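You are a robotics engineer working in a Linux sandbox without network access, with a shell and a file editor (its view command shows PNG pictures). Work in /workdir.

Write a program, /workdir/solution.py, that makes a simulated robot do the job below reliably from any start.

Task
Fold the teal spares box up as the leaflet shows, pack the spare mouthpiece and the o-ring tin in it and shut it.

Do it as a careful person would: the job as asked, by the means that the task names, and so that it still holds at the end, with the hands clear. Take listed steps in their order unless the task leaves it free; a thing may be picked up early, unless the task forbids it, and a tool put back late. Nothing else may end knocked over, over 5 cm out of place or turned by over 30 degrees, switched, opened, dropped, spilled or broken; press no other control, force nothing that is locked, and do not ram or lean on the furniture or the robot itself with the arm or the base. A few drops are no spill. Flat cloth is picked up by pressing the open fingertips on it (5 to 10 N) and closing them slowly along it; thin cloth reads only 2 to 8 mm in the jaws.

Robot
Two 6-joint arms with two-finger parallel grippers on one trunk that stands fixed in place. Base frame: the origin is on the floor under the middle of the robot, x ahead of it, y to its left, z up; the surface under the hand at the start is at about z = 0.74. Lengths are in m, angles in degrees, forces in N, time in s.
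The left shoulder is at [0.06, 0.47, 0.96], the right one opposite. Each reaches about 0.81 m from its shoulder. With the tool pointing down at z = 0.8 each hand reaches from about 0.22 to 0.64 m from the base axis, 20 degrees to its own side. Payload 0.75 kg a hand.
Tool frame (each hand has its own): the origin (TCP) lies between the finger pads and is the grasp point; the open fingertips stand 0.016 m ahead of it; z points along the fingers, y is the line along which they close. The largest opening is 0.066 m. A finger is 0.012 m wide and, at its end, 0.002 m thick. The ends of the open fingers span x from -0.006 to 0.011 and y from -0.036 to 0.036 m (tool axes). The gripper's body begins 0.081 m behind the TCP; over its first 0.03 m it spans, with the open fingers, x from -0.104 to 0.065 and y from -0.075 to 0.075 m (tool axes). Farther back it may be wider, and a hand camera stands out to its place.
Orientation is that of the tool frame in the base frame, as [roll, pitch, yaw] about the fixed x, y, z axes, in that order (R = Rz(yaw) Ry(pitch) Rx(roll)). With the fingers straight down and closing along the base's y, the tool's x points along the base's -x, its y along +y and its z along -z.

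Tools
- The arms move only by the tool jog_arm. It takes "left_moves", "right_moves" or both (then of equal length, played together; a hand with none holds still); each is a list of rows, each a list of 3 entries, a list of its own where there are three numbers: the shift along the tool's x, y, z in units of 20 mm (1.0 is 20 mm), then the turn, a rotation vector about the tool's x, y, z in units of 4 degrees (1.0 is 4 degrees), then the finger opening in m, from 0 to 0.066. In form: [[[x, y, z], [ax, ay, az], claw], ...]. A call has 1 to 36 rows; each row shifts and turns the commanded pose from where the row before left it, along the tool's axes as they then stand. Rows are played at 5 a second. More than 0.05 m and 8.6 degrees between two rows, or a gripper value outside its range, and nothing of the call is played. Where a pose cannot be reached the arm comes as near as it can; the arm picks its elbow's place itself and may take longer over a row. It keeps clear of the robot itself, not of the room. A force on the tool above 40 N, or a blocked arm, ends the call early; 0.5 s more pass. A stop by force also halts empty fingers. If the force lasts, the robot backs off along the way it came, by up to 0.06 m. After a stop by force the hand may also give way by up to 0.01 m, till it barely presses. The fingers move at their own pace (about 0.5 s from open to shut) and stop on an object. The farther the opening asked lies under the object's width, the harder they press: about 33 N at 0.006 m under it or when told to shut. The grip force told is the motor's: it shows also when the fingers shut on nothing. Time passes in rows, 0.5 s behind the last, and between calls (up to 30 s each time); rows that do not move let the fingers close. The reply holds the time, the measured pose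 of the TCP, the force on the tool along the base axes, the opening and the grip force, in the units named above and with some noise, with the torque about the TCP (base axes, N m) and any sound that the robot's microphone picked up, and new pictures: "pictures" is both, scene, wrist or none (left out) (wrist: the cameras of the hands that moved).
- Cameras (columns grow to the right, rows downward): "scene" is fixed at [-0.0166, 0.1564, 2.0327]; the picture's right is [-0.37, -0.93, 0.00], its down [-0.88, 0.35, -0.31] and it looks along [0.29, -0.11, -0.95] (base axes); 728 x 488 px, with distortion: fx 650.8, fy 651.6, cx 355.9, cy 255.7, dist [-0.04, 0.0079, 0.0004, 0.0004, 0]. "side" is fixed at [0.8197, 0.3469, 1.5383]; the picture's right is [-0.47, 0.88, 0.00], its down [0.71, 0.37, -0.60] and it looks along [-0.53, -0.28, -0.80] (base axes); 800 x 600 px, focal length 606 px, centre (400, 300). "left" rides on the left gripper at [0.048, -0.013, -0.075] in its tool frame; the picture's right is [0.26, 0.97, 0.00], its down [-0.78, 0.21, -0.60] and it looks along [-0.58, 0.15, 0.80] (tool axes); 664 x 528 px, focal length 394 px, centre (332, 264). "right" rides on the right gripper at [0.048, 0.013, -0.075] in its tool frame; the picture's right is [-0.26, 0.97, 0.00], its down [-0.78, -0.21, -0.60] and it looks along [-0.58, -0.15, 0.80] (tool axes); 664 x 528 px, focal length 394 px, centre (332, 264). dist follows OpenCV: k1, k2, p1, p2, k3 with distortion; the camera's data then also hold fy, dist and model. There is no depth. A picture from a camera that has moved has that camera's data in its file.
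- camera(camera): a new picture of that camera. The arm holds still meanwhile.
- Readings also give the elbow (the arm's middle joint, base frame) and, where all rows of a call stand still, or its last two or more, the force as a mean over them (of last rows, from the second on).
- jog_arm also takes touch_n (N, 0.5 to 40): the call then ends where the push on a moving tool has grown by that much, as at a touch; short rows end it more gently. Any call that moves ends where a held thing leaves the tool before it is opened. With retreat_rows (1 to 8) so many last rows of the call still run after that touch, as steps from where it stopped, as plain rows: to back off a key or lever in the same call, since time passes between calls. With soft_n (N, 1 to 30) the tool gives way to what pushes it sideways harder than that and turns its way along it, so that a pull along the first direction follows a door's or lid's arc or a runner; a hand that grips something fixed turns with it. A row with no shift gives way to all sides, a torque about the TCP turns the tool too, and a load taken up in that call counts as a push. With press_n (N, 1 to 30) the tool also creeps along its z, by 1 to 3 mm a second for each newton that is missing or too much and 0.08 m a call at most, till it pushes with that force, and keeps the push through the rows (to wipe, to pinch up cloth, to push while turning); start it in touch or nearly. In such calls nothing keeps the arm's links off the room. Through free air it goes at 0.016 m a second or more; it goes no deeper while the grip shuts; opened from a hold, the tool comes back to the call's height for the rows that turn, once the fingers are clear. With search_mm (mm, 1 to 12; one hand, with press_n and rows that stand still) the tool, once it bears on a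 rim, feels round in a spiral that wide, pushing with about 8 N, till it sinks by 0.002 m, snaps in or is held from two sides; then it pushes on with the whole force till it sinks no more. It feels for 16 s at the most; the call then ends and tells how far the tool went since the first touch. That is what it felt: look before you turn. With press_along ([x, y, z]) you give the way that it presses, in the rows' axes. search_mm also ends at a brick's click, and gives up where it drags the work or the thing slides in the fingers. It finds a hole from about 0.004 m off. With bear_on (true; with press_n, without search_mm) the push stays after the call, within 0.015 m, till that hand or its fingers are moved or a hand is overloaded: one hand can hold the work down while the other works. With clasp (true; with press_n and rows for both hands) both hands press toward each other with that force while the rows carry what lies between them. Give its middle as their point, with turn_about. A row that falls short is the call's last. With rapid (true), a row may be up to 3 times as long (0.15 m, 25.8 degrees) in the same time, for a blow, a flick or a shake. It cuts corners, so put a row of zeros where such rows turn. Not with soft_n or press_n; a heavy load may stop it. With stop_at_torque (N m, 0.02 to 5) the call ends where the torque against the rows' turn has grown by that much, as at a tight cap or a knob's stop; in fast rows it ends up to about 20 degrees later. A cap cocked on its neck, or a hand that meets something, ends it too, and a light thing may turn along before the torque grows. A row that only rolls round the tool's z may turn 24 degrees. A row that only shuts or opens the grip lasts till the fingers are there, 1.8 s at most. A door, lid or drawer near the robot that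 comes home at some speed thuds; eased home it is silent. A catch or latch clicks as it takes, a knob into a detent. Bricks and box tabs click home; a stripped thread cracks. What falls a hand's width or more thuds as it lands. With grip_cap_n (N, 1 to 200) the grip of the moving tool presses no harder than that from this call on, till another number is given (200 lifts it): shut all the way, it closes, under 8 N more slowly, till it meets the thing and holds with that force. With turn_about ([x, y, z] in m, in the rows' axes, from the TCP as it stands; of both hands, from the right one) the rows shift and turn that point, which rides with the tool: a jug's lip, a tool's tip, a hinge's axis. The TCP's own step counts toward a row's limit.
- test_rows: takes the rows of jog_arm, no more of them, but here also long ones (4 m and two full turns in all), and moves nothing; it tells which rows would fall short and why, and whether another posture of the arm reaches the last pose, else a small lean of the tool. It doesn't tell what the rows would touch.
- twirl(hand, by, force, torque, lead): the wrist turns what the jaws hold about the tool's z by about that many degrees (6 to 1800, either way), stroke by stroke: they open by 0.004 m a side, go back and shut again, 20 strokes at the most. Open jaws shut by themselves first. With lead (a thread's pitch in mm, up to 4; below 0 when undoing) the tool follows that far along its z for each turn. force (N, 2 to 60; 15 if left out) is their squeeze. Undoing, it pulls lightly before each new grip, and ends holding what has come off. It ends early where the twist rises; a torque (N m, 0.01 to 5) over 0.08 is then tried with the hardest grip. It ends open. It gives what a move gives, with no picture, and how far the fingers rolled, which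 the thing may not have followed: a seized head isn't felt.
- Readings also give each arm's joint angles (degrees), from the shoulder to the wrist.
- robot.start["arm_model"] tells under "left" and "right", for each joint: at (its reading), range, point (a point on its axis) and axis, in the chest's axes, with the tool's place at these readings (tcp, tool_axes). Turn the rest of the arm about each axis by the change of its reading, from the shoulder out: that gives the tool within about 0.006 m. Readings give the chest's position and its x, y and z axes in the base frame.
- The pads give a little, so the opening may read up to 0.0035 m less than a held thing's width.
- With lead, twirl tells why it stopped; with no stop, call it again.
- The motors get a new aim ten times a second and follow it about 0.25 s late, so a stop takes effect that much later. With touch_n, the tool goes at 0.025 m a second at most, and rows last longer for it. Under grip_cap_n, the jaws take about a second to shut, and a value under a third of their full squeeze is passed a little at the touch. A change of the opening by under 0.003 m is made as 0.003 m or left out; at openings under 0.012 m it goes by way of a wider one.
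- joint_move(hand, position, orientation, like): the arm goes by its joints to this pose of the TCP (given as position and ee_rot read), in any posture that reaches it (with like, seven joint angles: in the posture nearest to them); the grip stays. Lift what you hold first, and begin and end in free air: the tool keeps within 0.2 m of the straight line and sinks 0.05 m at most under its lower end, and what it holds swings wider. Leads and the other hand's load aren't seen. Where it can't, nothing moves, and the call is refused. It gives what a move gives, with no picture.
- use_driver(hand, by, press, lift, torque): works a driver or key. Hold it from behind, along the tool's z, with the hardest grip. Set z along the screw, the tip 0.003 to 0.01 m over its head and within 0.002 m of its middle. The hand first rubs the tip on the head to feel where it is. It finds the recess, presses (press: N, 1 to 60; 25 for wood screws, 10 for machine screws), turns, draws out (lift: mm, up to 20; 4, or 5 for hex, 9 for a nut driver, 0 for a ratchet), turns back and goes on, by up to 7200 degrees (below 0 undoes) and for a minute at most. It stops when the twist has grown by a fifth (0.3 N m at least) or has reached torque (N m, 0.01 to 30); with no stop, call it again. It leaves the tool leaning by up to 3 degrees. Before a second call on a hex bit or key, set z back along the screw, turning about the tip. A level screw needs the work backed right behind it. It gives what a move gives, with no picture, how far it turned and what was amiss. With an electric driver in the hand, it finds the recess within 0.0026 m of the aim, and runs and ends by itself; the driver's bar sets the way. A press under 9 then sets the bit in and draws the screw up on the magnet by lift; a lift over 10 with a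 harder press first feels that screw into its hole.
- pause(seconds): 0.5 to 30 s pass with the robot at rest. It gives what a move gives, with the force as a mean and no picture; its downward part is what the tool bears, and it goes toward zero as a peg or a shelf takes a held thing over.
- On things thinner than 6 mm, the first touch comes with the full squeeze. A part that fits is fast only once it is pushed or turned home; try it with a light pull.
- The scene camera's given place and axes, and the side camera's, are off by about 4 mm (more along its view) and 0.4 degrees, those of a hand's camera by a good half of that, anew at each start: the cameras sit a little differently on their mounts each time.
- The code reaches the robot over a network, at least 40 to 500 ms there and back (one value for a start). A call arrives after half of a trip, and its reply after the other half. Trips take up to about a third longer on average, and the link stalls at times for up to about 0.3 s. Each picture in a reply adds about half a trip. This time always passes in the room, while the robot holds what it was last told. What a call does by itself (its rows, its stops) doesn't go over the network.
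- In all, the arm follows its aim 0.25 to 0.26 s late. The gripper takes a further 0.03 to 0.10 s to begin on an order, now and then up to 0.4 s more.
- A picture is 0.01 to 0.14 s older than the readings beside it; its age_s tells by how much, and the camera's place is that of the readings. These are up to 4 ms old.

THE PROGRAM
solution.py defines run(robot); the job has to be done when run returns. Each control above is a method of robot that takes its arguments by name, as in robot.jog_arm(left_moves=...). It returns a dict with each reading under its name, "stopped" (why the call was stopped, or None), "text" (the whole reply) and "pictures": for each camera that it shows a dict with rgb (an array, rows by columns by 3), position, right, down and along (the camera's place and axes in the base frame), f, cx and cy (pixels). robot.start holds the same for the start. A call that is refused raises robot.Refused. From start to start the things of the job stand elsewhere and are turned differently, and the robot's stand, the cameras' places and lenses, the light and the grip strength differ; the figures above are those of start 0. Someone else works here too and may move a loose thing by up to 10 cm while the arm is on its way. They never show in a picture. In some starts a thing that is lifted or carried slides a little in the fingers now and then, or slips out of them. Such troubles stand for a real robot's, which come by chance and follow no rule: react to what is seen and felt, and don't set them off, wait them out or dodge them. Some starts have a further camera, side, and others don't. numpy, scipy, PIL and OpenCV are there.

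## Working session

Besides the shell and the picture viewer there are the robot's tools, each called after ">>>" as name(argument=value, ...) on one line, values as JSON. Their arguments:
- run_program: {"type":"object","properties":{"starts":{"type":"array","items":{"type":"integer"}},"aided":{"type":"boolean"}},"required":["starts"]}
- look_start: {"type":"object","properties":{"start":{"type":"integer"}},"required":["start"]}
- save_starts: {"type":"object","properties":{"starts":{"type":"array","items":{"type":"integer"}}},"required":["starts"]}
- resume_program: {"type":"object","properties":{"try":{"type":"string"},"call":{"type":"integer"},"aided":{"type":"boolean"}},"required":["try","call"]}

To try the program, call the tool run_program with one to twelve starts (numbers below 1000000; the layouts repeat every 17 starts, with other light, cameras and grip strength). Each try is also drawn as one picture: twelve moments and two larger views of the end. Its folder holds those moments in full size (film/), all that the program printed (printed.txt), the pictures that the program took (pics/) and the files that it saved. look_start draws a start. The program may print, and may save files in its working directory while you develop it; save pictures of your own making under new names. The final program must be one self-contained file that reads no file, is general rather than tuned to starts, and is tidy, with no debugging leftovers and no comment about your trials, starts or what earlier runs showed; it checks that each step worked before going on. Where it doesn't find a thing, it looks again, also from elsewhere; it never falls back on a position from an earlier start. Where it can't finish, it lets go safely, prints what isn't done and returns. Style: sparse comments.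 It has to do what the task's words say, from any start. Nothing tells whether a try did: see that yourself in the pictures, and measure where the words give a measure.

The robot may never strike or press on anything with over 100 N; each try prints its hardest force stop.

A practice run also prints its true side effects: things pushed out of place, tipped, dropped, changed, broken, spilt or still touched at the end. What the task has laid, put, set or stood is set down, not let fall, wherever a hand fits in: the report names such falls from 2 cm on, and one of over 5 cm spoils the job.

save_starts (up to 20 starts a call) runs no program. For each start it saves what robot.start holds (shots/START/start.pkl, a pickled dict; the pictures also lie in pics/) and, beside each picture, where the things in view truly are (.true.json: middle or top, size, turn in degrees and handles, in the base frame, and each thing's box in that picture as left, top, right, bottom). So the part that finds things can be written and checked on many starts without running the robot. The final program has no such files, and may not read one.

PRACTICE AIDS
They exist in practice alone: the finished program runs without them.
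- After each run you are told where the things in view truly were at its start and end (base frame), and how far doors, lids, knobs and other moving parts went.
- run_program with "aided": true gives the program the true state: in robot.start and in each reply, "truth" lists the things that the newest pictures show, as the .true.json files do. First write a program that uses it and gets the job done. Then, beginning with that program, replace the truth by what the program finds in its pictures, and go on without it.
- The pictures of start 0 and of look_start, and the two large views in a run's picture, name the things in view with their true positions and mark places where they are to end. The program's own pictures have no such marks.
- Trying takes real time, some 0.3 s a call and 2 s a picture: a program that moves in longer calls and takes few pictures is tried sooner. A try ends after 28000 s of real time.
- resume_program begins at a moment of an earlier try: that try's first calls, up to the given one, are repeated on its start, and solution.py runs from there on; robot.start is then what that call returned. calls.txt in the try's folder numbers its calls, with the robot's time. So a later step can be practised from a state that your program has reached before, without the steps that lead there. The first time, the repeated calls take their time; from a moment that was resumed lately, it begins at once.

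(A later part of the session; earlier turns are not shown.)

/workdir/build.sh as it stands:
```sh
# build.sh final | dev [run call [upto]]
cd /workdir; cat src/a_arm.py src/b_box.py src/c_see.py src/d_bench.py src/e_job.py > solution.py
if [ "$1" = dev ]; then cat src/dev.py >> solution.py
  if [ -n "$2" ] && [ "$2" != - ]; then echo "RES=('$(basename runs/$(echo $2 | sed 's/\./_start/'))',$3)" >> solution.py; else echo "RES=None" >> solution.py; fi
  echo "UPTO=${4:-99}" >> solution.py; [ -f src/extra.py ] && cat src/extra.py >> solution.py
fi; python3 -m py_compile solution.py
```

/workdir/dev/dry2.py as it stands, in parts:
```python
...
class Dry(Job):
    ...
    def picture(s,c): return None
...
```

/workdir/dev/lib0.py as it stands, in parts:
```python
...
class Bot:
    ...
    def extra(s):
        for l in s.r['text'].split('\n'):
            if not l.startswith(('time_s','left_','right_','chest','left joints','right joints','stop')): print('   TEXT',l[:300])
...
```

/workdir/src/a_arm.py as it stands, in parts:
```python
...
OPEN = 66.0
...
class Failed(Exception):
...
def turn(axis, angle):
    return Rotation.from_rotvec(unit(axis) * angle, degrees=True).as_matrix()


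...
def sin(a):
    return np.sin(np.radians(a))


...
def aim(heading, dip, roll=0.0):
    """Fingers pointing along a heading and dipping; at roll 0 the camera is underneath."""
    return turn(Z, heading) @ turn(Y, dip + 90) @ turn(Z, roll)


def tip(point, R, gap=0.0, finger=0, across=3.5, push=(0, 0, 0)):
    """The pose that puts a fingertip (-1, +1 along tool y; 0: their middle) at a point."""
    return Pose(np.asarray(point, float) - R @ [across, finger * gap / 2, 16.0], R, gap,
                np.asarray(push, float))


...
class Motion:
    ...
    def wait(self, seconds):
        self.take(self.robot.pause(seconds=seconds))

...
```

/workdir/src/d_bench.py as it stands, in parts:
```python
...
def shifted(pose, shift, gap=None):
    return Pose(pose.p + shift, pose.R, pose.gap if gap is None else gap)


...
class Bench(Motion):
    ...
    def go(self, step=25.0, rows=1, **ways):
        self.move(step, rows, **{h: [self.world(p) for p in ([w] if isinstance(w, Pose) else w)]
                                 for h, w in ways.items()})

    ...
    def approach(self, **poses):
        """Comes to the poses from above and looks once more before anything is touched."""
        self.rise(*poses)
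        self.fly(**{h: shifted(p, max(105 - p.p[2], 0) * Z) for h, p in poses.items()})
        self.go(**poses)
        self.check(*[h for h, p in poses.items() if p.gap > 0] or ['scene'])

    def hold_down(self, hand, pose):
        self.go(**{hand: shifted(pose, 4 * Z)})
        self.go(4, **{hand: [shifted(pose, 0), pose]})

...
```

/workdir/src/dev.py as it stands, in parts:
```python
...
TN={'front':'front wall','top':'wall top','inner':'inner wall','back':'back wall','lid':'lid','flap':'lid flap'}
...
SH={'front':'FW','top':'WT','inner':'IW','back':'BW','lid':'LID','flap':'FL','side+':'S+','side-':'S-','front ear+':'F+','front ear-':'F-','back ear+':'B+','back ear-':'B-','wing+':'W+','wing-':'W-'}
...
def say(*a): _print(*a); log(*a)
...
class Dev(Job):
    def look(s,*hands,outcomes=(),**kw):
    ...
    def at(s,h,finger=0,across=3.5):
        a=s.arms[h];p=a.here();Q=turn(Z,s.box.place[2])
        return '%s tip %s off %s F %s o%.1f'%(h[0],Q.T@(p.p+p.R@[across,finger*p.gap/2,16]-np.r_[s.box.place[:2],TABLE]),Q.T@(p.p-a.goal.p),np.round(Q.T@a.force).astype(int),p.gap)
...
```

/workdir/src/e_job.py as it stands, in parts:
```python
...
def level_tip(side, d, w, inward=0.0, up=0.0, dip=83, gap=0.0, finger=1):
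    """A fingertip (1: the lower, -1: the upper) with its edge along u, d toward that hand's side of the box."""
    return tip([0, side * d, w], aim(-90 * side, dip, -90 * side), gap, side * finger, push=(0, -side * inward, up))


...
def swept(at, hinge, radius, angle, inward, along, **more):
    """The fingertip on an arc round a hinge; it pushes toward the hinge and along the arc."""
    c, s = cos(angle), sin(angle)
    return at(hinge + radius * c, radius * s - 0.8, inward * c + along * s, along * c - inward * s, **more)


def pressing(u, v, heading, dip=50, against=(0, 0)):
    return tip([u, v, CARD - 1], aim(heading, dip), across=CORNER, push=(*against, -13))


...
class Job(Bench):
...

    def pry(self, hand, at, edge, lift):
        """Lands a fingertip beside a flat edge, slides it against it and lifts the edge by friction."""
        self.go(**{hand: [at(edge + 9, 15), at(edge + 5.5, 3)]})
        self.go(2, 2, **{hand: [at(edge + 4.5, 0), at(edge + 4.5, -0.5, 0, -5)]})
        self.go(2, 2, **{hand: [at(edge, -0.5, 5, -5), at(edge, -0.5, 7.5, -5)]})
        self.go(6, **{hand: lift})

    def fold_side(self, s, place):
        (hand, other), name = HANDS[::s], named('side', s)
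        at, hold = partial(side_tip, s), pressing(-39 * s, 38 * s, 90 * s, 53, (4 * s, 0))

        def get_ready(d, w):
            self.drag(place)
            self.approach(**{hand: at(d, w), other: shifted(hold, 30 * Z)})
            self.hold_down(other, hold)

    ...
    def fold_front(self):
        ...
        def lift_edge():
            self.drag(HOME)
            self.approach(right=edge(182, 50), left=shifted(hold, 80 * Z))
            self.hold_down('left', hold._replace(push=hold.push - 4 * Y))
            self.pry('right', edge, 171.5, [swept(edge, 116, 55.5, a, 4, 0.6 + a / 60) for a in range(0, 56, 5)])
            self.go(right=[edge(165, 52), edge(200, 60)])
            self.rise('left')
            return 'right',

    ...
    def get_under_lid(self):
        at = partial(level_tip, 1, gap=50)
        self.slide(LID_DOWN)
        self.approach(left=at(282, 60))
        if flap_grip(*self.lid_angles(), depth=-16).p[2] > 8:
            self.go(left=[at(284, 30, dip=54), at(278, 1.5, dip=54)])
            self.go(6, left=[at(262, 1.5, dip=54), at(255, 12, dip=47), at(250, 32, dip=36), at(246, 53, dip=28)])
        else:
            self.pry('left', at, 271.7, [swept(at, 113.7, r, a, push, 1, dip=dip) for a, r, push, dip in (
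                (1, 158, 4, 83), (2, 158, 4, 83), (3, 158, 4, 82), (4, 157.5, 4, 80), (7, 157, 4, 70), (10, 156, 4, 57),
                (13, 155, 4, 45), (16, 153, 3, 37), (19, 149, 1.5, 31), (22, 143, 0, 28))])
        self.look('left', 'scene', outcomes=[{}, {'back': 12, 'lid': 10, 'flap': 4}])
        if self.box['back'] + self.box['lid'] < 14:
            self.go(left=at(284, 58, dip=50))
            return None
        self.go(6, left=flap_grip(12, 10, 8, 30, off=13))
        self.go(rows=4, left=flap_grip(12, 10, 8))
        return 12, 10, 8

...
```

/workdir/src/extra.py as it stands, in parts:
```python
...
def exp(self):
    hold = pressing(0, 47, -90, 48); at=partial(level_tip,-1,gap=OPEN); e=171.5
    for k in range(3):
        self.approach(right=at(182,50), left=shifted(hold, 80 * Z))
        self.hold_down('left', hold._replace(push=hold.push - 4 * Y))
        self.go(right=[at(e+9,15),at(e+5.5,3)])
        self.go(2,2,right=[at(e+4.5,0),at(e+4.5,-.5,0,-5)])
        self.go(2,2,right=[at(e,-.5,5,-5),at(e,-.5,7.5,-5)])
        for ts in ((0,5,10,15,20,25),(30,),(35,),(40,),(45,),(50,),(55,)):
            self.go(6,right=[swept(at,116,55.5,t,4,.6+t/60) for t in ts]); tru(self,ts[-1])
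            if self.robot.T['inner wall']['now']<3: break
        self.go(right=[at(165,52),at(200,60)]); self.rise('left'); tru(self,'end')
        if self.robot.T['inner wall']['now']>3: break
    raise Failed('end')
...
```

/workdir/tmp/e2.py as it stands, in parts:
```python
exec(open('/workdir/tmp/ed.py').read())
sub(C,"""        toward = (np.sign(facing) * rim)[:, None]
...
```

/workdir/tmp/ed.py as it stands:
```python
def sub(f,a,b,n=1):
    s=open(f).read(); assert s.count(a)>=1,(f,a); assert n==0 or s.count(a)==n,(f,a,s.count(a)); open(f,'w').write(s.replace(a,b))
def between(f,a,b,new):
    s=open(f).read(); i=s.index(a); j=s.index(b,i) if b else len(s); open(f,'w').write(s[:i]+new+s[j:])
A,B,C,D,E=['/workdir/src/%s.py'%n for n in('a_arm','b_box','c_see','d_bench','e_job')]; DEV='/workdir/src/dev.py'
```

>>> resume_program(try="042_start7", call=278, aided=true)

```text
start 7: the program ran to its end; ended at 707 s after 84 calls; force stops 0; side effects: none; picture: runs/048_start7/film.png
truly, at the start (base frame, m): teal spares box middle [0.384, 0.059, 0.741], turned -34.0 degrees; spare mouthpiece middle [0.39, 0.362, 0.749], turned -5.0 degrees; teal spares box inside top [0.385, 0.06, 0.742], turned -34.0 degrees; o-ring tin middle [0.389, -0.169, 0.748], turned -80.0 degrees; teal spares box wall top middle [0.32, -0.038, 0.741], turned to -0.0 degrees (shut 90.0, open 0.0); teal spares box front wall middle [0.336, -0.013, 0.741], turned to -0.0 degrees (shut 90.0, open 0.0); teal spares box inner wall middle [0.304, -0.062, 0.741], turned to -0.0 degrees (shut 90.0, open 0.0); teal spares box right front ear middle [0.426, -0.073, 0.741], turned to -0.0 degrees (shut 90.0, open 0.0); teal spares box right side middle [0.474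, -0.001, 0.741], turned to -0.0 degrees (shut 90.0, open 0.0); teal spares box left front ear middle [0.246, 0.046, 0.741], turned to -0.0 degrees (shut 90.0, open 0.0); teal spares box left side middle [0.294, 0.119, 0.741], turned to -0.0 degrees (shut 90.0, open 0.0); teal spares box left lid wing middle [0.398, 0.257, 0.741], turned to 0.0 degrees (shut 90.0, open 0.0); teal spares box left back ear middle [0.342, 0.19, 0.741], turned to 0.0 degrees (shut 90.0, open 0.0); teal spares box back wall middle [0.432, 0.131, 0.741], turned to -0.0 degrees (shut 90.0, open 0.0); teal spares box right back ear middle [0.521, 0.071, 0.741], turned to 0.0 degrees (shut 90.0, open 0.0); teal spares box lid middle [0.478, 0.2, 0.741], turned to -0.0 degrees (shut 90.0, open 0.0)
truly, at the end (base frame, m): teal spares box middle [0.352, -0.016, 0.741], turned 5.0 degrees; spare mouthpiece middle [0.39, 0.362, 0.749], turned -5.0 degrees; teal spares box inside top [0.352, -0.014, 0.742], turned 5.0 degrees; o-ring tin middle [0.324, -0.282, 0.748], turned -79.0 degrees; teal spares box inner wall middle [0.364, -0.158, 0.752], turned to 12.2 degrees (shut 90.0, open 0.0); teal spares box right back ear middle [0.401, 0.047, 0.769], turned to 87.9 degrees (shut 90.0, open 0.0); teal spares box left back ear middle [0.295, 0.038, 0.769], turned to 87.7 degrees (shut 90.0, open 0.0); teal spares box wall top middle [0.362, -0.131, 0.742], turned to 10.8 degrees (shut 90.0, open 0.0); teal spares box back wall middle [0.345, 0.071, 0.741], turned to 0.0 degrees (shut 90.0, open 0.0); teal spares box front wall middle [0.359, -0.102, 0.741], turned to 0.1 degrees (shut 90.0, open 0.0); teal spares box right side middle [0.434, -0.009, 0.768], turned to 87.6 degrees (shut 90.0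, open 0.0); teal spares box left side middle [0.271, -0.022, 0.768], turned to 88.3 degrees (shut 90.0, open 0.0); teal spares box right front ear middle [0.41, -0.069, 0.769], turned to 87.7 degrees (shut 90.0, open 0.0); teal spares box left front ear middle [0.305, -0.078, 0.769], turned to 88.0 degrees (shut 90.0, open 0.0); teal spares box lid middle [0.338, 0.154, 0.741], turned to -0.0 degrees (shut 90.0, open 0.0); teal spares box right lid wing middle [0.435, 0.165, 0.741], turned to 0.3 degrees (shut 90.0, open 0.0)
truly, parts that move: teal spares box wall top turns from 90 (shut) to 0 (open) degrees: -0 at the start, -0.5 to 27.6 on the way, 10.8 at the end; teal spares box front wall turns from 90 (shut) to 0 (open) degrees: -0 at the start, -0.1 to 5 on the way, 0.1 at the end; teal spares box inner wall turns from 90 (shut) to 0 (open) degrees: -0 at the start, -0.6 to 29.2 on the way, 12.2 at the end; teal spares box right front ear turns from 90 (shut) to 0 (open) degrees: -0 at the start, -0 to 87.8 on the way, 87.7 at the end; teal spares box right side turns from 90 (shut) to 0 (open) degrees: -0 at the start, -0 to 87.8 on the way, 87.6 at the end; teal spares box left front ear turns from 90 (shut) to 0 (open) degrees: -0 at the start, -0 to 88 on the way, 88 at the end; teal spares box left side turns from 90 (shut) to 0 (open) degrees: -0 at the start, -0 to 88.4 on the way, 88.3 at the end; teal spares box left lid wing turns from 90 (shut) to 0 (open) degrees: 0 at the start, 0 to 0.3 on the way, 0.2 at the end
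25 FW2.8 WT8.3 IW8.1 dy -4.0 r tip [  -1.5 -168.4   20. ] off [-1.2 -2.3 -2.6] F [-1 -5 -2] o65.9 
30 FW2.7 WT10.8 IW10.7 dy -4.0 r tip [  -1.6 -166.8   23.9] off [-1.3 -2.7 -3.3] F [-1 -6 -2] o65.9 
35 FW1.7 WT14.4 IW14.3 dy -4.0 r tip [  -1.5 -164.2   28.2] off [-1.2 -2.7 -3.1] F [-1 -7 -1] o65.9 
40 FW0.8 WT-0.5 IW-0.6 dy -3.9 r tip [  -7.6 -148.2   34. ] off [-8.1 10.  -0.7] F [ 0  0 -2] o65.5 
end FW0.5 WT-0.4 IW-0.6 dy -4.2 r tip [  -0.1 -200.4   58.3] off [ 0.1 -0.7 -1.6] F [ 3  2 -1] o65.5 
25 FW0.8 WT10.2 IW9.9 dy -4.3 r tip [  -1.5 -168.1   19.4] off [-1.2 -1.8 -3.3] F [ 0 -6 -2] o65.9 
30 FW-0.1 WT14.0 IW13.9 dy -4.3 r tip [  -1.8 -165.9   24.3] off [-1.5 -1.7 -3. ] F [-1 -6 -1] o65.9 
35 FW-0.1 WT15.9 IW15.9 dy -4.3 r tip [  -1.3 -164.1   27.5] off [-1.1 -2.5 -3.8] F [-1 -6 -1] o65.9 
40 FW-0.1 WT1.1 IW1.1 dy -4.2 r tip [  -6.4 -149.5   33.6] off [-7.   8.7 -1.1] F [ 0 -1 -2] o65.5 
end FW0.0 WT1.1 IW1.2 dy -5.0 r tip [  -0.2 -203.8   60.8] off [-0.1 -4.   0.7] F [ 3  2 -2] o65.5 
25 FW0.4 WT13.6 IW13.3 dy -4.4 r tip [  -2.6 -166.    22.2] off [-2.5  0.3 -0.6] F [ 0 -4 -1] o65.9 
30 FW1.1 WT15.1 IW14.8 dy -4.4 r tip [  -2.4 -164.2   26. ] off [-2.2 -0.1 -1.1] F [-1 -5 -2] o65.9 
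35 FW1.2 WT17.4 IW17.1 dy -4.4 r tip [  -2.3 -161.7   29.8] off [-2.2 -0.1 -1.4] F [ 0 -4 -1] o65.9 
40 FW-0.1 WT21.1 IW23.2 dy -4.4 r tip [  -2.3 -157.8   33.7] off [-2.3  0.7 -1.4] F [ 0 -5  0] o65.9 
45 FW0.4 WT24.2 IW26.4 dy -4.4 r tip [  -2.2 -152.5   36.9] off [-2.2  2.7 -1.5] F [ 2 -4  0] o65.9 
50 FW2.6 WT25.7 IW28.0 dy -4.3 r tip [  -2.9 -148.1   40.5] off [-3.   3.5 -1.2] F [ 0 -3 -1] o65.9 
55 FW5.0 WT27.6 IW29.2 dy -4.4 r tip [  -3.2 -142.9   44.4] off [-3.4  4.9 -0.3] F [-1 -4  0] o65.9 
end FW0.1 WT10.8 IW12.2 dy -4.9 r tip [  -0.5 -199.6   59.3] off [-0.3  0.  -0.7] F [ 2  2 -2] o65.5 
Stopped: end. Not done: latch the front wall; fold the back wall, wings and flap; pack the mouthpiece; pack the tin; shut the lid.
retries: ['set the tin aside x2', 'slide the blank into reach x2', 'slide the blank into reach x2'] calls 362 pics 39 real 143s cpu 3s 04:31:20
```

```bash
cd /workdir; python3 - <<'E'
exec(open('/workdir/tmp/ed.py').read())
F='/workdir/src/extra.py'
sub(F,"for ts in ((0,5,10,15,20,25),(30,),(35,),(40,),(45,),(50,),(55,)):","for ts in ((0,5,10,15,20,25,30),(35,40),(45,),(50,),(55,)):")
sub(F,"swept(at,116,55.5,t,4,.6+t/60) for","swept(at,116,55.5,t,4,.6+t/60,dip=83+.65*t) for")
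sub(F,"self.go(right=[at(165,52),at(200,60)])","self.go(right=[at(165,58,dip=110),at(200,60)])")
E
sh build.sh dev 042.7 278
```

```text
(no output)
```

>>> resume_program(try="042_start7", call=278, aided=true)

```text
start 7: the program ran to its end; ended at 650 s after 28 calls; force stops 0; side effects: none; picture: runs/049_start7/film.png
truly, at the start (base frame, m): teal spares box middle [0.384, 0.059, 0.741], turned -34.0 degrees; spare mouthpiece middle [0.39, 0.362, 0.749], turned -5.0 degrees; teal spares box inside top [0.385, 0.06, 0.742], turned -34.0 degrees; o-ring tin middle [0.389, -0.169, 0.748], turned -80.0 degrees; teal spares box wall top middle [0.32, -0.038, 0.741], turned to -0.0 degrees (shut 90.0, open 0.0); teal spares box front wall middle [0.336, -0.013, 0.741], turned to -0.0 degrees (shut 90.0, open 0.0); teal spares box inner wall middle [0.304, -0.062, 0.741], turned to -0.0 degrees (shut 90.0, open 0.0); teal spares box right front ear middle [0.426, -0.073, 0.741], turned to -0.0 degrees (shut 90.0, open 0.0); teal spares box right side middle [0.474, -0.001, 0.741], turned to -0.0 degrees (shut 90.0, open 0.0); teal spares box left front ear middle [0.246, 0.046, 0.741], turned to -0.0 degrees (shut 90.0, open 0.0); teal spares box left side middle [0.294, 0.119, 0.741], turned to -0.0 degrees (shut 90.0, open 0.0); teal spares box left lid wing middle [0.398, 0.257, 0.741], turned to 0.0 degrees (shut 90.0, open 0.0); teal spares box left back ear middle [0.342, 0.19, 0.741], turned to 0.0 degrees (shut 90.0, open 0.0); teal spares box back wall middle [0.432, 0.131, 0.741], turned to -0.0 degrees (shut 90.0, open 0.0); teal spares box right back ear middle [0.521, 0.071, 0.741], turned to 0.0 degrees (shut 90.0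, open 0.0); teal spares box lid middle [0.478, 0.2, 0.741], turned to -0.0 degrees (shut 90.0, open 0.0)
truly, at the end (base frame, m): teal spares box middle [0.352, -0.013, 0.741], turned 5.0 degrees; spare mouthpiece middle [0.39, 0.362, 0.749], turned -5.0 degrees; teal spares box inside top [0.352, -0.012, 0.742], turned 5.0 degrees; o-ring tin middle [0.324, -0.282, 0.748], turned -79.0 degrees; teal spares box inner wall middle [0.364, -0.157, 0.743], turned to 3.4 degrees (shut 90.0, open 0.0); teal spares box right back ear middle [0.4, 0.049, 0.769], turned to 87.9 degrees (shut 90.0, open 0.0); teal spares box left back ear middle [0.294, 0.041, 0.769], turned to 87.7 degrees (shut 90.0, open 0.0); teal spares box wall top middle [0.361, -0.129, 0.741], turned to 0.5 degrees (shut 90.0, open 0.0); teal spares box back wall middle [0.345, 0.074, 0.741], turned to 0.0 degrees (shut 90.0, open 0.0); teal spares box front wall middle [0.359, -0.099, 0.741], turned to 0.1 degrees (shut 90.0, open 0.0); teal spares box right side middle [0.434, -0.006, 0.768], turned to 87.7 degrees (shut 90.0, open 0.0); teal spares box left side middle [0.27, -0.019, 0.768], turned to 87.5 degrees (shut 90.0, open 0.0); teal spares box right front ear middle [0.409, -0.067, 0.769], turned to 87.8 degrees (shut 90.0, open 0.0); teal spares box left front ear middle [0.304, -0.076, 0.769], turned to 86.4 degrees (shut 90.0, open 0.0); teal spares box lid middle [0.338, 0.156, 0.741], turned to -0.0 degrees (shut 90.0, open 0.0); teal spares box right lid wing middle [0.435, 0.167, 0.741], turned to 0.3 degrees (shut 90.0, open 0.0)
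truly, parts that move: teal spares box wall top turns from 90 (shut) to 0 (open) degrees: -0 at the start, -0.4 to 13.3 on the way, 0.5 at the end; teal spares box front wall turns from 90 (shut) to 0 (open) degrees: -0 at the start, -0 to 1.3 on the way, 0.1 at the end; teal spares box inner wall turns from 90 (shut) to 0 (open) degrees: -0 at the start, -0 to 13.2 on the way, 3.4 at the end; teal spares box right front ear turns from 90 (shut) to 0 (open) degrees: -0 at the start, -0 to 87.8 on the way, 87.8 at the end; teal spares box right side turns from 90 (shut) to 0 (open) degrees: -0 at the start, -0 to 87.8 on the way, 87.7 at the end; teal spares box left front ear turns from 90 (shut) to 0 (open) degrees: -0 at the start, -0 to 88 on the way, 86.4 at the end; teal spares box left side turns from 90 (shut) to 0 (open) degrees: -0 at the start, -0 to 88.4 on the way, 87.5 at the end; teal spares box left lid wing turns from 90 (shut) to 0 (open) degrees: 0 at the start, 0 to 0.3 on the way, 0.3 at the end
30 FW1.3 WT13.3 IW13.2 dy -3.9 r tip [  -0.9 -165.4   26.3] off [-0.6 -1.4 -0.6] F [-4 -9  2] o65.9 
40 FW0.1 WT0.5 IW3.4 dy -4.0 r tip [  -4.2 -149.6   34.6] off [-4.7  8.6  0.4] F [-4 -3  1] o65.5 
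45 FW0.1 WT0.5 IW3.4 dy -4.0 r tip [  -6.8 -144.3   37.3] off [-7.2 10.7 -0.2] F [-3 -4  1] o65.5 
50 FW0.1 WT0.5 IW3.4 dy -4.0 r tip [  -8.  -140.9   39.8] off [-8.5 10.6 -1.2] F [-4 -4  0] o65.5 
55 FW0.1 WT0.5 IW3.4 dy -4.0 r tip [  -8.1 -136.5   42.1] off [-8.6 11.2 -1.7] F [-3 -4  1] o65.5 
end FW0.1 WT0.5 IW3.4 dy -4.3 r tip [   0.1 -199.7   59.2] off [ 0.1  0.  -0.8] F [ 2  2 -1] o65.5 
Stopped: end. Not done: latch the front wall; fold the back wall, wings and flap; pack the mouthpiece; pack the tin; shut the lid.
retries: ['set the tin aside x2', 'slide the blank into reach x2', 'slide the blank into reach x2'] calls 306 pics 13 real 64s cpu 1s 04:35:08
```

```bash
cd /workdir; cat > src/extra.py <<'E'
def edge_at(side,lean,gap):
    def at(d,w,inward=0.,up=0.,dip=83):
        R=turn(Y,lean)@aim(-90*side,dip,-90*side)
        cs=[3.5] if not lean else [-1.7,8.7]; c=min(cs,key=lambda c:c*R[2,0])
        return tip([0,side*d,w],R,gap,side,c,(0,-side*inward,up))
    return at
def exp(self):
    hold = pressing(0, 47, -90, 48); e=171.5
    self.approach(right=level_tip(-1,182,50,gap=OPEN), left=shifted(hold, 80 * Z))
    self.hold_down('left', hold._replace(push=hold.push - 4 * Y))
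    def ang():
        self.robot.T={}; self.picture('right'); T=self.robot.T
        if 'front wall' not in T or 'wall top' not in T: self.picture('scene')
        a=[T[TN[h]]['now'] if TN[h] in T else np.nan for h in('front','top','inner')]
        return .8+54.1*sin(a[0])+4.6*sin(a[0]+a[1])+53.2*sin(sum(a))-.8,a
    for lean,push,t0 in ((0,4,15),(0,2.5,15),(0,6.5,15),(20,4,15),(-20,4,15),(0,4,6)):
        at=edge_at(-1,lean,OPEN)
        for k in range(2):
            self.go(right=[at(e+9,15),at(e+5.5,3)])
            self.go(2,2,right=[at(e+4.5,0),at(e+4.5,-.5,0,-5)])
            self.go(2,2,right=[at(e,-.5,5,-5),at(e,-.5,7.5,-5)])
            self.go(6,right=[swept(at,116,55.5,t,push,.6) for t in (0,t0/2,t0)]); out=[]
            for dip in (83,66,56,46):
                if dip<83: self.go(6,2,right=swept(at,116,55.5,t0,push,.6,dip=dip))
                h,a=ang(); out.append('%.1f'%h)
                if h<2 or sum(a)>22: break
            say((lean,push,t0),*out,'F%.0f'%a[0],self.at('right',-1)[2:40])
            self.go(10,right=[at(e+9,swept(at,116,55.5,t0,0,0).p[2]*0+12,dip=dip),at(e+12,15)])
    raise Failed('end')
Job.fold_front=exp
Job.let_go=lambda s:None
E
sh build.sh dev 042.7 278
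```

```text
(no output)
```

>>> resume_program(try="042_start7", call=278, aided=true)

```text
start 7: the program ran to its end; ended at 798 s after 136 calls; force stops 0; side effects: parcel is still touched; picture: runs/050_start7/film.png
truly, at the start (base frame, m): teal spares box middle [0.384, 0.059, 0.741], turned -34.0 degrees; spare mouthpiece middle [0.39, 0.362, 0.749], turned -5.0 degrees; teal spares box inside top [0.385, 0.06, 0.742], turned -34.0 degrees; o-ring tin middle [0.389, -0.169, 0.748], turned -80.0 degrees; teal spares box wall top middle [0.32, -0.038, 0.741], turned to -0.0 degrees (shut 90.0, open 0.0); teal spares box front wall middle [0.336, -0.013, 0.741], turned to -0.0 degrees (shut 90.0, open 0.0); teal spares box inner wall middle [0.304, -0.062, 0.741], turned to -0.0 degrees (shut 90.0, open 0.0); teal spares box right front ear middle [0.426, -0.073, 0.741], turned to -0.0 degrees (shut 90.0, open 0.0); teal spares box right side middle [0.474, -0.001, 0.741], turned to -0.0 degrees (shut 90.0, open 0.0); teal spares box left front ear middle [0.246, 0.046, 0.741], turned to -0.0 degrees (shut 90.0, open 0.0); teal spares box left side middle [0.294, 0.119, 0.741], turned to -0.0 degrees (shut 90.0, open 0.0); teal spares box left lid wing middle [0.398, 0.257, 0.741], turned to 0.0 degrees (shut 90.0, open 0.0); teal spares box left back ear middle [0.342, 0.19, 0.741], turned to 0.0 degrees (shut 90.0, open 0.0); teal spares box back wall middle [0.432, 0.131, 0.741], turned to -0.0 degrees (shut 90.0, open 0.0); teal spares box right back ear middle [0.521, 0.071, 0.741], turned to 0.0 degrees (shut 90.0, open 0.0); teal spares box lid middle [0.478, 0.2, 0.741], turned to -0.0 degrees (shut 90.0, open 0.0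)
truly, at the end (base frame, m): teal spares box middle [0.351, -0.013, 0.741], turned 5.0 degrees; spare mouthpiece middle [0.39, 0.362, 0.749], turned -5.0 degrees; teal spares box inside top [0.351, -0.012, 0.742], turned 5.0 degrees; o-ring tin middle [0.324, -0.282, 0.748], turned -79.0 degrees; teal spares box inner wall middle [0.364, -0.158, 0.743], turned to 1.2 degrees (shut 90.0, open 0.0); teal spares box back wall middle [0.343, 0.073, 0.741], turned to 0.3 degrees (shut 90.0, open 0.0); teal spares box wall top middle [0.361, -0.129, 0.741], turned to 1.1 degrees (shut 90.0, open 0.0); teal spares box left back ear middle [0.293, 0.04, 0.769], turned to 87.6 degrees (shut 90.0, open 0.0); teal spares box right back ear middle [0.399, 0.05, 0.769], turned to 87.8 degrees (shut 90.0, open 0.0); teal spares box front wall middle [0.359, -0.1, 0.741], turned to 0.4 degrees (shut 90.0, open 0.0); teal spares box left side middle [0.269, -0.021, 0.768], turned to 88.2 degrees (shut 90.0, open 0.0); teal spares box right side middle [0.433, -0.006, 0.768], turned to 87.6 degrees (shut 90.0, open 0.0); teal spares box right front ear middle [0.409, -0.067, 0.769], turned to 87.6 degrees (shut 90.0, open 0.0); teal spares box left front ear middle [0.304, -0.076, 0.769], turned to 87.9 degrees (shut 90.0, open 0.0); teal spares box lid middle [0.335, 0.156, 0.741], turned to -0.4 degrees (shut 90.0, open 0.0); teal spares box left lid wing middle [0.238, 0.15, 0.741], turned to 0.2 degrees (shut 90.0, open 0.0)
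truly, parts that move: teal spares box wall top turns from 90 (shut) to 0 (open) degrees: -0 at the start, -0.4 to 9 on the way, 1.1 at the end; teal spares box front wall turns from 90 (shut) to 0 (open) degrees: -0 at the start, -0.1 to 8.3 on the way, 0.4 at the end; teal spares box inner wall turns from 90 (shut) to 0 (open) degrees: -0 at the start, -0.2 to 9 on the way, 1.2 at the end; teal spares box right front ear turns from 90 (shut) to 0 (open) degrees: -0 at the start, -0 to 87.8 on the way, 87.6 at the end; teal spares box right side turns from 90 (shut) to 0 (open) degrees: -0 at the start, -0 to 87.8 on the way, 87.6 at the end; teal spares box left front ear turns from 90 (shut) to 0 (open) degrees: -0 at the start, -0 to 88 on the way, 87.9 at the end; teal spares box left side turns from 90 (shut) to 0 (open) degrees: -0 at the start, -0 to 88.4 on the way, 88.2 at the end; teal spares box left lid wing turns from 90 (shut) to 0 (open) degrees: 0 at the start, 0 to 0.3 on the way, 0.2 at the end
(0, 4, 15) 12.4 13.4 0.1 F-0 tip [  -3.  -161.9   15.2] off [-3.5  
(0, 4, 15) 12.7 13.6 22.0 21.5 F7 tip [  -3.8 -162.4   13.5] off [-4.1  
(0, 2.5, 15) 13.0 14.2 18.4 17.4 F5 tip [  -2.2 -166.2   12.6] off [-2.4  
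(0, 2.5, 15) 14.5 13.9 19.1 17.2 F5 tip [  -2.  -166.5   11.7] off [-2.2  
(0, 6.5, 15) 14.5 21.4 27.0 24.2 F8 tip [  -6.7 -159.2   14. ] off [-7.1 1
(0, 6.5, 15) 13.5 22.5 26.8 24.7 F8 tip [  -7.3 -157.6   13.6] off [-7.6 1
(20, 4, 15) 1.7 F-0 tip [  -8.7 -158.1   15.1] off [-4.1 1
(20, 4, 15) 1.6 F-0 tip [  -9.4 -157.6   15.9] off [-4.9 1
(-20, 4, 15) 13.5 13.1 14.1 0.4 F-0 tip [   4.7 -171.4   13.7] off [-0.  -
(-20, 4, 15) 11.4 12.8 12.2 0.6 F-0 tip [   1.4 -161.9   15.4] off [-3.5  
(0, 4, 6) 3.5 5.0 15.3 14.5 F4 tip [  -2.7 -162.9    6.4] off [-2.8  
(0, 4, 6) 7.7 9.1 14.9 14.8 F5 tip [  -3.9 -163.     6.8] off [-4.   
Stopped: end. Not done: latch the front wall; fold the back wall, wings and flap; pack the mouthpiece; pack the tin; shut the lid.
retries: ['set the tin aside x2', 'slide the blank into reach x2', 'slide the blank into reach x2'] calls 414 pics 42 real 321s cpu 3s 04:38:49
```

```bash
cd /workdir; cat > src/extra.py <<'E'
def exp(self):
    hold = pressing(0, 47, -90, 48); e=171.5; at=partial(level_tip,-1,gap=OPEN)
    self.approach(right=level_tip(-1,182,50,gap=OPEN), left=shifted(hold, 80 * Z))
    self.hold_down('left', hold._replace(push=hold.push - 4 * Y))
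    def ang():
        self.robot.T={}; self.picture('right'); T=self.robot.T
        if 'front wall' not in T or 'wall top' not in T: self.picture('scene')
        a=[T[TN[h]]['now'] if TN[h] in T else np.nan for h in('front','top','inner')]
        return 54.1*sin(a[0])+4.6*sin(a[0]+a[1])+53.2*sin(sum(a))
    res={}
    for k in range(6):
        for push,t0,rows in ((6.5,6,1),(4,6,1),(6.5,3,1),(6.5,10,1)):
            self.go(right=[at(162,25),at(162,4)]); self.go(3,right=[at(162,1,0,-3),at(162,8),at(e+9,15),at(e+5.5,3)]); h0=ang()
            self.go(2,2,right=[at(e+4.5,0),at(e+4.5,-.5,0,-5),at(e,-.5,5,-5),at(e,-.5,7.5,-5)])
            self.go(6,right=[swept(at,116,55.5,t,push,.6) for t in (0,t0/2,t0)]+[swept(at,116,55.5,t0,push,.6,dip=52)])
            res.setdefault((push,t0),[]).append('%.1f>%.0f'%(h0,ang()))
            self.go(right=[at(e+12,8,dip=52),at(e+12,25)])
    for k,v in res.items(): say(k,*v)
    raise Failed('end')
Job.fold_front=exp
Job.let_go=lambda s:None
E
sh build.sh dev 042.7 278
```

```text
(no output)
```

>>> resume_program(try="042_start7", call=278, aided=true)

```text
start 7: the program ran to its end; ended at 968 s after 174 calls; force stops 0; side effects: parcel is still touched; picture: runs/051_start7/film.png
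truly, at the start (base frame, m): teal spares box middle [0.384, 0.059, 0.741], turned -34.0 degrees; spare mouthpiece middle [0.39, 0.362, 0.749], turned -5.0 degrees; teal spares box inside top [0.385, 0.06, 0.742], turned -34.0 degrees; o-ring tin middle [0.389, -0.169, 0.748], turned -80.0 degrees; teal spares box wall top middle [0.32, -0.038, 0.741], turned to -0.0 degrees (shut 90.0, open 0.0); teal spares box front wall middle [0.336, -0.013, 0.741], turned to -0.0 degrees (shut 90.0, open 0.0); teal spares box inner wall middle [0.304, -0.062, 0.741], turned to -0.0 degrees (shut 90.0, open 0.0); teal spares box right front ear middle [0.426, -0.073, 0.741], turned to -0.0 degrees (shut 90.0, open 0.0); teal spares box right side middle [0.474, -0.001, 0.741], turned to -0.0 degrees (shut 90.0, open 0.0); teal spares box left front ear middle [0.246, 0.046, 0.741], turned to -0.0 degrees (shut 90.0, open 0.0); teal spares box left side middle [0.294, 0.119, 0.741], turned to -0.0 degrees (shut 90.0, open 0.0); teal spares box left lid wing middle [0.398, 0.257, 0.741], turned to 0.0 degrees (shut 90.0, open 0.0); teal spares box left back ear middle [0.342, 0.19, 0.741], turned to 0.0 degrees (shut 90.0, open 0.0); teal spares box back wall middle [0.432, 0.131, 0.741], turned to -0.0 degrees (shut 90.0, open 0.0); teal spares box right back ear middle [0.521, 0.071, 0.741], turned to 0.0 degrees (shut 90.0, open 0.0); teal spares box lid middle [0.478, 0.2, 0.741], turned to -0.0 degrees (shut 90.0, open 0.0)
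truly, at the end (base frame, m): teal spares box middle [0.35, -0.015, 0.741], turned 6.0 degrees; spare mouthpiece middle [0.39, 0.362, 0.749], turned -5.0 degrees; teal spares box inside top [0.35, -0.014, 0.742], turned 6.0 degrees; o-ring tin middle [0.324, -0.282, 0.748], turned -79.0 degrees; teal spares box back wall middle [0.341, 0.071, 0.741], turned to 0.3 degrees (shut 90.0, open 0.0); teal spares box inner wall middle [0.365, -0.16, 0.741], turned to 0.1 degrees (shut 90.0, open 0.0); teal spares box wall top middle [0.362, -0.131, 0.741], turned to -0.1 degrees (shut 90.0, open 0.0); teal spares box left back ear middle [0.291, 0.038, 0.769], turned to 87.5 degrees (shut 90.0, open 0.0); teal spares box right back ear middle [0.397, 0.048, 0.769], turned to 87.6 degrees (shut 90.0, open 0.0); teal spares box front wall middle [0.359, -0.102, 0.741], turned to -0.0 degrees (shut 90.0, open 0.0); teal spares box right front ear middle [0.409, -0.068, 0.769], turned to 87.5 degrees (shut 90.0, open 0.0); teal spares box left side middle [0.268, -0.024, 0.768], turned to 88.1 degrees (shut 90.0, open 0.0); teal spares box right side middle [0.432, -0.007, 0.768], turned to 87.4 degrees (shut 90.0, open 0.0); teal spares box left front ear middle [0.304, -0.079, 0.769], turned to 87.7 degrees (shut 90.0, open 0.0); teal spares box lid middle [0.333, 0.154, 0.741], turned to -0.3 degrees (shut 90.0, open 0.0); teal spares box left lid wing middle [0.235, 0.147, 0.741], turned to 0.2 degrees (shut 90.0, open 0.0)
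truly, parts that move: teal spares box wall top turns from 90 (shut) to 0 (open) degrees: -0 at the start, -0.4 to 3.3 on the way, -0.1 at the end; teal spares box front wall turns from 90 (shut) to 0 (open) degrees: -0 at the start, -0.1 to 1.7 on the way, -0 at the end; teal spares box inner wall turns from 90 (shut) to 0 (open) degrees: -0 at the start, -0.1 to 3.3 on the way, 0.1 at the end; teal spares box right front ear turns from 90 (shut) to 0 (open) degrees: -0 at the start, -0 to 87.8 on the way, 87.5 at the end; teal spares box right side turns from 90 (shut) to 0 (open) degrees: -0 at the start, -0 to 87.8 on the way, 87.4 at the end; teal spares box left front ear turns from 90 (shut) to 0 (open) degrees: -0 at the start, -0 to 88 on the way, 87.7 at the end; teal spares box left side turns from 90 (shut) to 0 (open) degrees: -0 at the start, -0 to 88.4 on the way, 88.1 at the end; teal spares box left lid wing turns from 90 (shut) to 0 (open) degrees: 0 at the start, 0 to 0.3 on the way, 0.2 at the end
(6.5, 6) -0.1>3 -0.2>2 -0.2>-0 -0.2>-0 -0.2>-0 -0.0>-0
(4, 6) -0.2>4 -0.2>3 -0.2>-0 -0.2>-0 -0.2>-0 -0.2>-0
(6.5, 3) -0.2>1 -0.2>1 -0.2>-0 -0.2>-0 -0.2>-0 -0.2>-0
(6.5, 10) -0.2>6 -0.2>3 -0.2>-0 -0.2>-0 -0.2>-0 -0.0>-0
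Stopped: end. Not done: latch the front wall; fold the back wall, wings and flap; pack the mouthpiece; pack the tin; shut the lid.
retries: ['set the tin aside x2', 'slide the blank into reach x2', 'slide the blank into reach x2'] calls 452 pics 49 real 524s cpu 3s 04:46:13
```

```bash
cd /workdir; cat > tmp/e3.py <<'E'
exec(open('/workdir/tmp/ed.py').read())
between(E,"    def pry(","    def fold_side(",'''    def pry(self, hand, at, edge, *lifts):
        """Lands a fingertip beside a flat edge, slides it against it and lifts the edge by friction.

        Each lift but the last is held for a while; the gap that it leaves lets the fingertip in farther."""
        for lift in lifts:
            self.go(**{hand: [at(edge + 9, 15), at(edge + 5.5, 3)]})
            self.go(2, 2, **{hand: [at(edge + 4.5, 0), at(edge + 4.5, -0.5, 0, -5)]})
            self.go(2, 2, **{hand: [at(edge, -0.5, 5, -5), at(edge, -0.5, 7.5, -5)]})
            self.go(6, **{hand: lift})
            if lift is not lifts[-1]:
                self.wait(8)
                self.go(3, **{hand: [lift[-2], shifted(lift[-3], 0)]})

''')
sub(E,"""            self.pry('right', edge, 171.5, [swept(edge, 116, 55.5, a, 4, 0.6 + a / 60) for a in range(0, 56, 5)])
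""","""            lift = [swept(edge, 116, 55.5, a, 4, 0.6 + a / 60) for a in range(0, 56, 5)]
            self.pry('right', edge, 171.5, lift[:6], lift)
""")
between(E,"            self.pry('left', at, 271.7,","        self.look('left', 'scene', outcomes=[{}, {'back': 12","""            lift = [swept(at, 113.7, r, a, push, 1, dip=dip) for a, r, push, dip in (
                (1, 158, 4, 83), (2, 158, 4, 83), (3, 158, 4, 82), (4, 157.5, 4, 80), (7, 157, 4, 70), (10, 156, 4, 57),
                (13, 155, 4, 45), (16, 153, 3, 37), (19, 149, 1.5, 31), (22, 143, 0, 28))]
            self.pry('left', at, 271.7, [swept(at, 113.7, 158, a, 4, 1) for a in range(1, 12, 2)], lift)
""")
E
python3 tmp/e3.py; cat > src/extra.py <<'E'
def tru(s,tag,hs,cams,hand,finger):
    s.robot.T={}
    for c in cams: s.picture(c)
    T=s.robot.T
    say(tag,' '.join('%s%.1f'%(SH[h],T[TN[h]]['now']) for h in hs if TN[h] in T),s.at(hand,finger)[:30])
def pry(self, hand, at, edge, *lifts):
    a=(('front','top','inner'),('right',),'right',-1) if hand=='right' else (('back','lid','flap'),('left',),'left',1)
    for lift in lifts:
        self.go(**{hand: [at(edge + 9, 15), at(edge + 5.5, 3)]}); tru(self,'before',*a)
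        self.go(2, 2, **{hand: [at(edge + 4.5, 0), at(edge + 4.5, -0.5, 0, -5)]})
        self.go(2, 2, **{hand: [at(edge, -0.5, 5, -5), at(edge, -0.5, 7.5, -5)]})
        self.go(6, **{hand: lift}); tru(self,'lifted',*a)
        if lift is not lifts[-1]:
            self.wait(8); tru(self,'waited',*a)
            self.go(3, **{hand: [lift[-2], shifted(lift[-3], 0)]})
Job.pry=pry
E
sh build.sh dev 042.7 278
```

```text
(no output)
```

>>> resume_program(try="042_start7", call=278, aided=true)

```text
start 7: the program ran to its end; ended at 1105 s after 233 calls; force stops 0; side effects: none; picture: runs/052_start7/film.png
truly, at the start (base frame, m): teal spares box middle [0.384, 0.059, 0.741], turned -34.0 degrees; spare mouthpiece middle [0.39, 0.362, 0.749], turned -5.0 degrees; teal spares box inside top [0.385, 0.06, 0.742], turned -34.0 degrees; o-ring tin middle [0.389, -0.169, 0.748], turned -80.0 degrees; teal spares box wall top middle [0.32, -0.038, 0.741], turned to -0.0 degrees (shut 90.0, open 0.0); teal spares box front wall middle [0.336, -0.013, 0.741], turned to -0.0 degrees (shut 90.0, open 0.0); teal spares box inner wall middle [0.304, -0.062, 0.741], turned to -0.0 degrees (shut 90.0, open 0.0); teal spares box right front ear middle [0.426, -0.073, 0.741], turned to -0.0 degrees (shut 90.0, open 0.0); teal spares box right side middle [0.474, -0.001, 0.741], turned to -0.0 degrees (shut 90.0, open 0.0); teal spares box left front ear middle [0.246, 0.046, 0.741], turned to -0.0 degrees (shut 90.0, open 0.0); teal spares box left side middle [0.294, 0.119, 0.741], turned to -0.0 degrees (shut 90.0, open 0.0); teal spares box left lid wing middle [0.398, 0.257, 0.741], turned to 0.0 degrees (shut 90.0, open 0.0); teal spares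 box left back ear middle [0.342, 0.19, 0.741], turned to 0.0 degrees (shut 90.0, open 0.0); teal spares box back wall middle [0.432, 0.131, 0.741], turned to -0.0 degrees (shut 90.0, open 0.0); teal spares box right back ear middle [0.521, 0.071, 0.741], turned to 0.0 degrees (shut 90.0, open 0.0); teal spares box lid middle [0.478, 0.2, 0.741], turned to -0.0 degrees (shut 90.0, open 0.0)
truly, at the end (base frame, m): teal spares box middle [0.352, -0.012, 0.741], turned -1.0 degrees; spare mouthpiece middle [0.322, -0.009, 0.751], turned 89.0 degrees; teal spares box wall top middle [0.351, -0.069, 0.795], turned to 90.3 degrees (shut 90.0, open 0.0); teal spares box front wall middle [0.351, -0.071, 0.768], turned to 89.5 degrees (shut 90.0, open 0.0); teal spares box lid flap middle [0.351, -0.063, 0.771], turned to 87.1 degrees (shut 90.0, open 0.0); teal spares box inner wall middle [0.351, -0.066, 0.768], turned to 89.0 degrees (shut 90.0, open 0.0); teal spares box lid middle [0.352, -0.006, 0.794], turned to 92.7 degrees (shut 90.0, open 0.0); teal spares box left lid wing middle [0.275, -0.008, 0.774], turned to 90.7 degrees (shut 90.0, open 0.0); teal spares box right lid wing middle [0.429, -0.01, 0.774], turned to 89.8 degrees (shut 90.0, open 0.0); teal spares box left side middle [0.271, -0.01, 0.768], turned to 90.3 degrees (shut 90.0, open 0.0); teal spares box right side middle [0.433, -0.013, 0.768], turned to 90.3 degrees (shut 90.0, open 0.0); teal spares box back wall middle [0.353, 0.049, 0.768], turned to 87.8 degrees (shut 90.0, open 0.0); teal spares box left back ear middle [0.301, 0.047, 0.768], turned to 89.5 degrees (shut 90.0, open 0.0); blue hose middle [0.552, -0.305, 0.744]; blue hose plug middle [0.658, -0.273, 0.747], turned -90.0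 degrees; red hose middle [0.552, -0.423, 0.744]
truly, parts that move: teal spares box wall top turns from 90 (shut) to 0 (open) degrees: -0 at the start, -0.4 to 101.8 on the way, 90.3 at the end; teal spares box front wall turns from 90 (shut) to 0 (open) degrees: -0 at the start, -0 to 90.5 on the way, 89.5 at the end; teal spares box inner wall turns from 90 (shut) to 0 (open) degrees: -0 at the start, -0 to 108.5 on the way, 89 at the end; teal spares box right front ear turns from 90 (shut) to 0 (open) degrees: -0 at the start, -0 to 90.7 on the way, 89.6 at the end; teal spares box right side turns from 90 (shut) to 0 (open) degrees: -0 at the start, -0 to 90.5 on the way, 90.3 at the end; teal spares box left front ear turns from 90 (shut) to 0 (open) degrees: -0 at the start, -0 to 90.8 on the way, 89.6 at the end; teal spares box left side turns from 90 (shut) to 0 (open) degrees: -0 at the start, -0 to 90.5 on the way, 90.3 at the end; teal spares box left lid wing turns from 90 (shut) to 0 (open) degrees: 0 at the start, 0 to 152.8 on the way, 90.7 at the end
before FW0.1 WT-0.4 IW0.4 r tip [  -1.7 -178.2    1.6] o
lifted FW2.8 WT8.3 IW8.0 r tip [  -1.8 -168.4   20. ] o
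waited FW1.6 WT11.1 IW11.0 r tip [  -1.7 -166.8   22.9] o
before FW0.1 WT0.4 IW0.5 r tip [   0.5 -175.9    4.2] o
lifted FW4.2 WT21.9 IW33.7 r tip [  -3.  -145.1   43.2] o
before BW-0.4 LID0.0 FL0.0 l tip [ -1.4 276.1   3.5] off 
lifted BW3.3 LID5.9 FL1.4 l tip [ -0.1 266.   28.5] off 
waited BW3.3 LID6.3 FL2.2 l tip [  0.6 265.1  30.4] off 
before BW-0.1 LID0.1 FL1.0 l tip [  1.8 273.7   2.5] off 
lifted BW9.4 LID7.6 FL1.8 l tip [ -0.6 244.7  51. ] off 
The box is folded, packed and shut.
retries: ['set the tin aside x2', 'slide the blank into reach x2', 'slide the blank into reach x2', 'latch the front wall x2'] calls 511 pics 62 real 663s cpu 24s 04:56:46
```

```bash
cd /workdir; grep -v -e '^before' -e '^lifted' -e '^waited' runs/052_start7/log.txt | cut -c1-150
```

```text
#279 spot mouthpiece scene [390.3 367.5  86. ] e[0.3 5.5 1. ] 
#280 spot tin scene None  MISSED [0.324, -0.282, 0.748]
#284 lift_edge r [352 -12 4.5] e(0.6 3.3 0.1) n3 36/8
#305 > rs [352 -13 4.9] e(0.1 3.7 -0.0) WT7(+3)~6 IW13(-3)~5 n2 239/3
MARK lift the front wall 305
#309 roll s [352 -13 4.9] e(0.2 3.6 -0.0) WT7(+2)~5 IW13(-2)~5 n1 218/1
   #324 TEXT heard: click, click
#332 > lrs [352 -12 5.1] e(-0.4 3.2 -0.2) FW90(-2) WT87(+9)~5 IW92(-4)~6 S+90 F+90(-1) S-90 F-90(-2) n8 558/63
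#336 press_home s [352 -12 5.0] e(-2.2 3.8 -0.7) WT87(+9)~5 IW92(-4)~6 F-88 n1 124/5
#344 > lrs [352 -12 5.0] e(-0.7 3.2 -0.2) FW90(-2) WT91(+5)~5 IW88~6 S+92 F-90(-2) n4 584/41
MARK latch the front wall 344
MARK STEP 4 344
#345 spot mouthpiece scene [390.4 367.7  86. ] e[0.4 5.7 1. ] 
#346 spot tin scene None  MISSED [0.324, -0.282, 0.748]
#350 slide r [352 -12 5.0] e(-4.0 2.4 -0.7) S+90 n3 68/14
#359 get_under_lid l [349 -40 -0.4] e(-1.5 2.5 -0.1) n1 56/1
#376 get_under_lid ls [350 -45 -1.1] e(-1.4 3.5 -0.5) BW9 LID8 FL2 n2 342/11
#390 > ls [349 28 0.6] e(-2.9 1.9 -0.5) BW44 LID21 B-90(-1) n3 275/29
MARK raise the back wall 390
#395 fold l [349 28 0.6] e(-2.1 1.8 -1.0) n1 104/8
#404 > ls [350 28 0.1] e(-2.3 1.6 -0.3) LID19(+3) FL-0(+2) W+90 n3 234/31
MARK fold a wing 404
#409 fold l [350 28 0.1] e(-1.8 1.9 -0.3) FL-0(+3) n1 120/11
#418 > ls [351 30 -0.2] e(-3.4 1.8 -0.5) LID17(+1) W-91 n3 315/60
MARK fold a wing 418
#423 pinch_flap l [351 30 -0.3] e(-3.2 1.2 -0.5) n1 156/1
#434 > ls [351 30 0.0] e(-3.5 1.9 -0.5) BW26 LID20(-1) FL58 n3 187/18
MARK fold the flap 434
#444 fold_lid lrs [351 -12 -0.5] e(-3.2 2.1 -0.3) n1 584/99
MARK STEP 5 444
#448 put_in lr [351 -12 -0.5] e(-3.2 2.3 -0.3) n1 464/70
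#451 spot mouthpiece left [388.6 365.7  86. ] e[-1.4  3.7  1. ] 
#453 spot mouthpiece left [388.8 366.2  86. ] e[-1.2  4.2  1. ] 
#464 spot mouthpiece left [316.5  -6.6  -2. ] e[  -5.5    2.4 -181. ] 
#466 > ls [351 -12 -0.5] e(-3.3 2.3 -0.2) n7 188/38
MARK pack the mouthpiece 466
MARK STEP 6 467
#471 put_in lr [351 -12 -0.5] e(-3.2 2.6 -0.2) n1 453/73
#474 spot tin right [ 321. -278.    0.] e[-3.  4.  0.] 
#476 spot tin right [ 319. -279.    0.] e[-5.  3.  0.] 
#487 spot tin right [378.5  -9.    0. ] e[-3.5  3.   0. ] 
#489 > rs [351 -12 -0.5] e(-3.0 2.2 -0.0) n7 149/50
MARK pack the tin 489
MARK STEP 7 490
#495 shut lr [351 -12 -0.5] e(-1.3 2.8 0.5) n3 188/41
#511 > lrs [352 -12 -1.0] e(-3.7 1.7 0.4) BW88(+2) LID93(-5) FL87(-23) B+90 n4 653/110
MARK shut the lid 511
MARK STEP 8 511
retries: ['set the tin aside x2', 'slide the blank into reach x2', 'slide the blank into reach x2', 'latch the front wall x2'] calls 511 pics 62 real 
```

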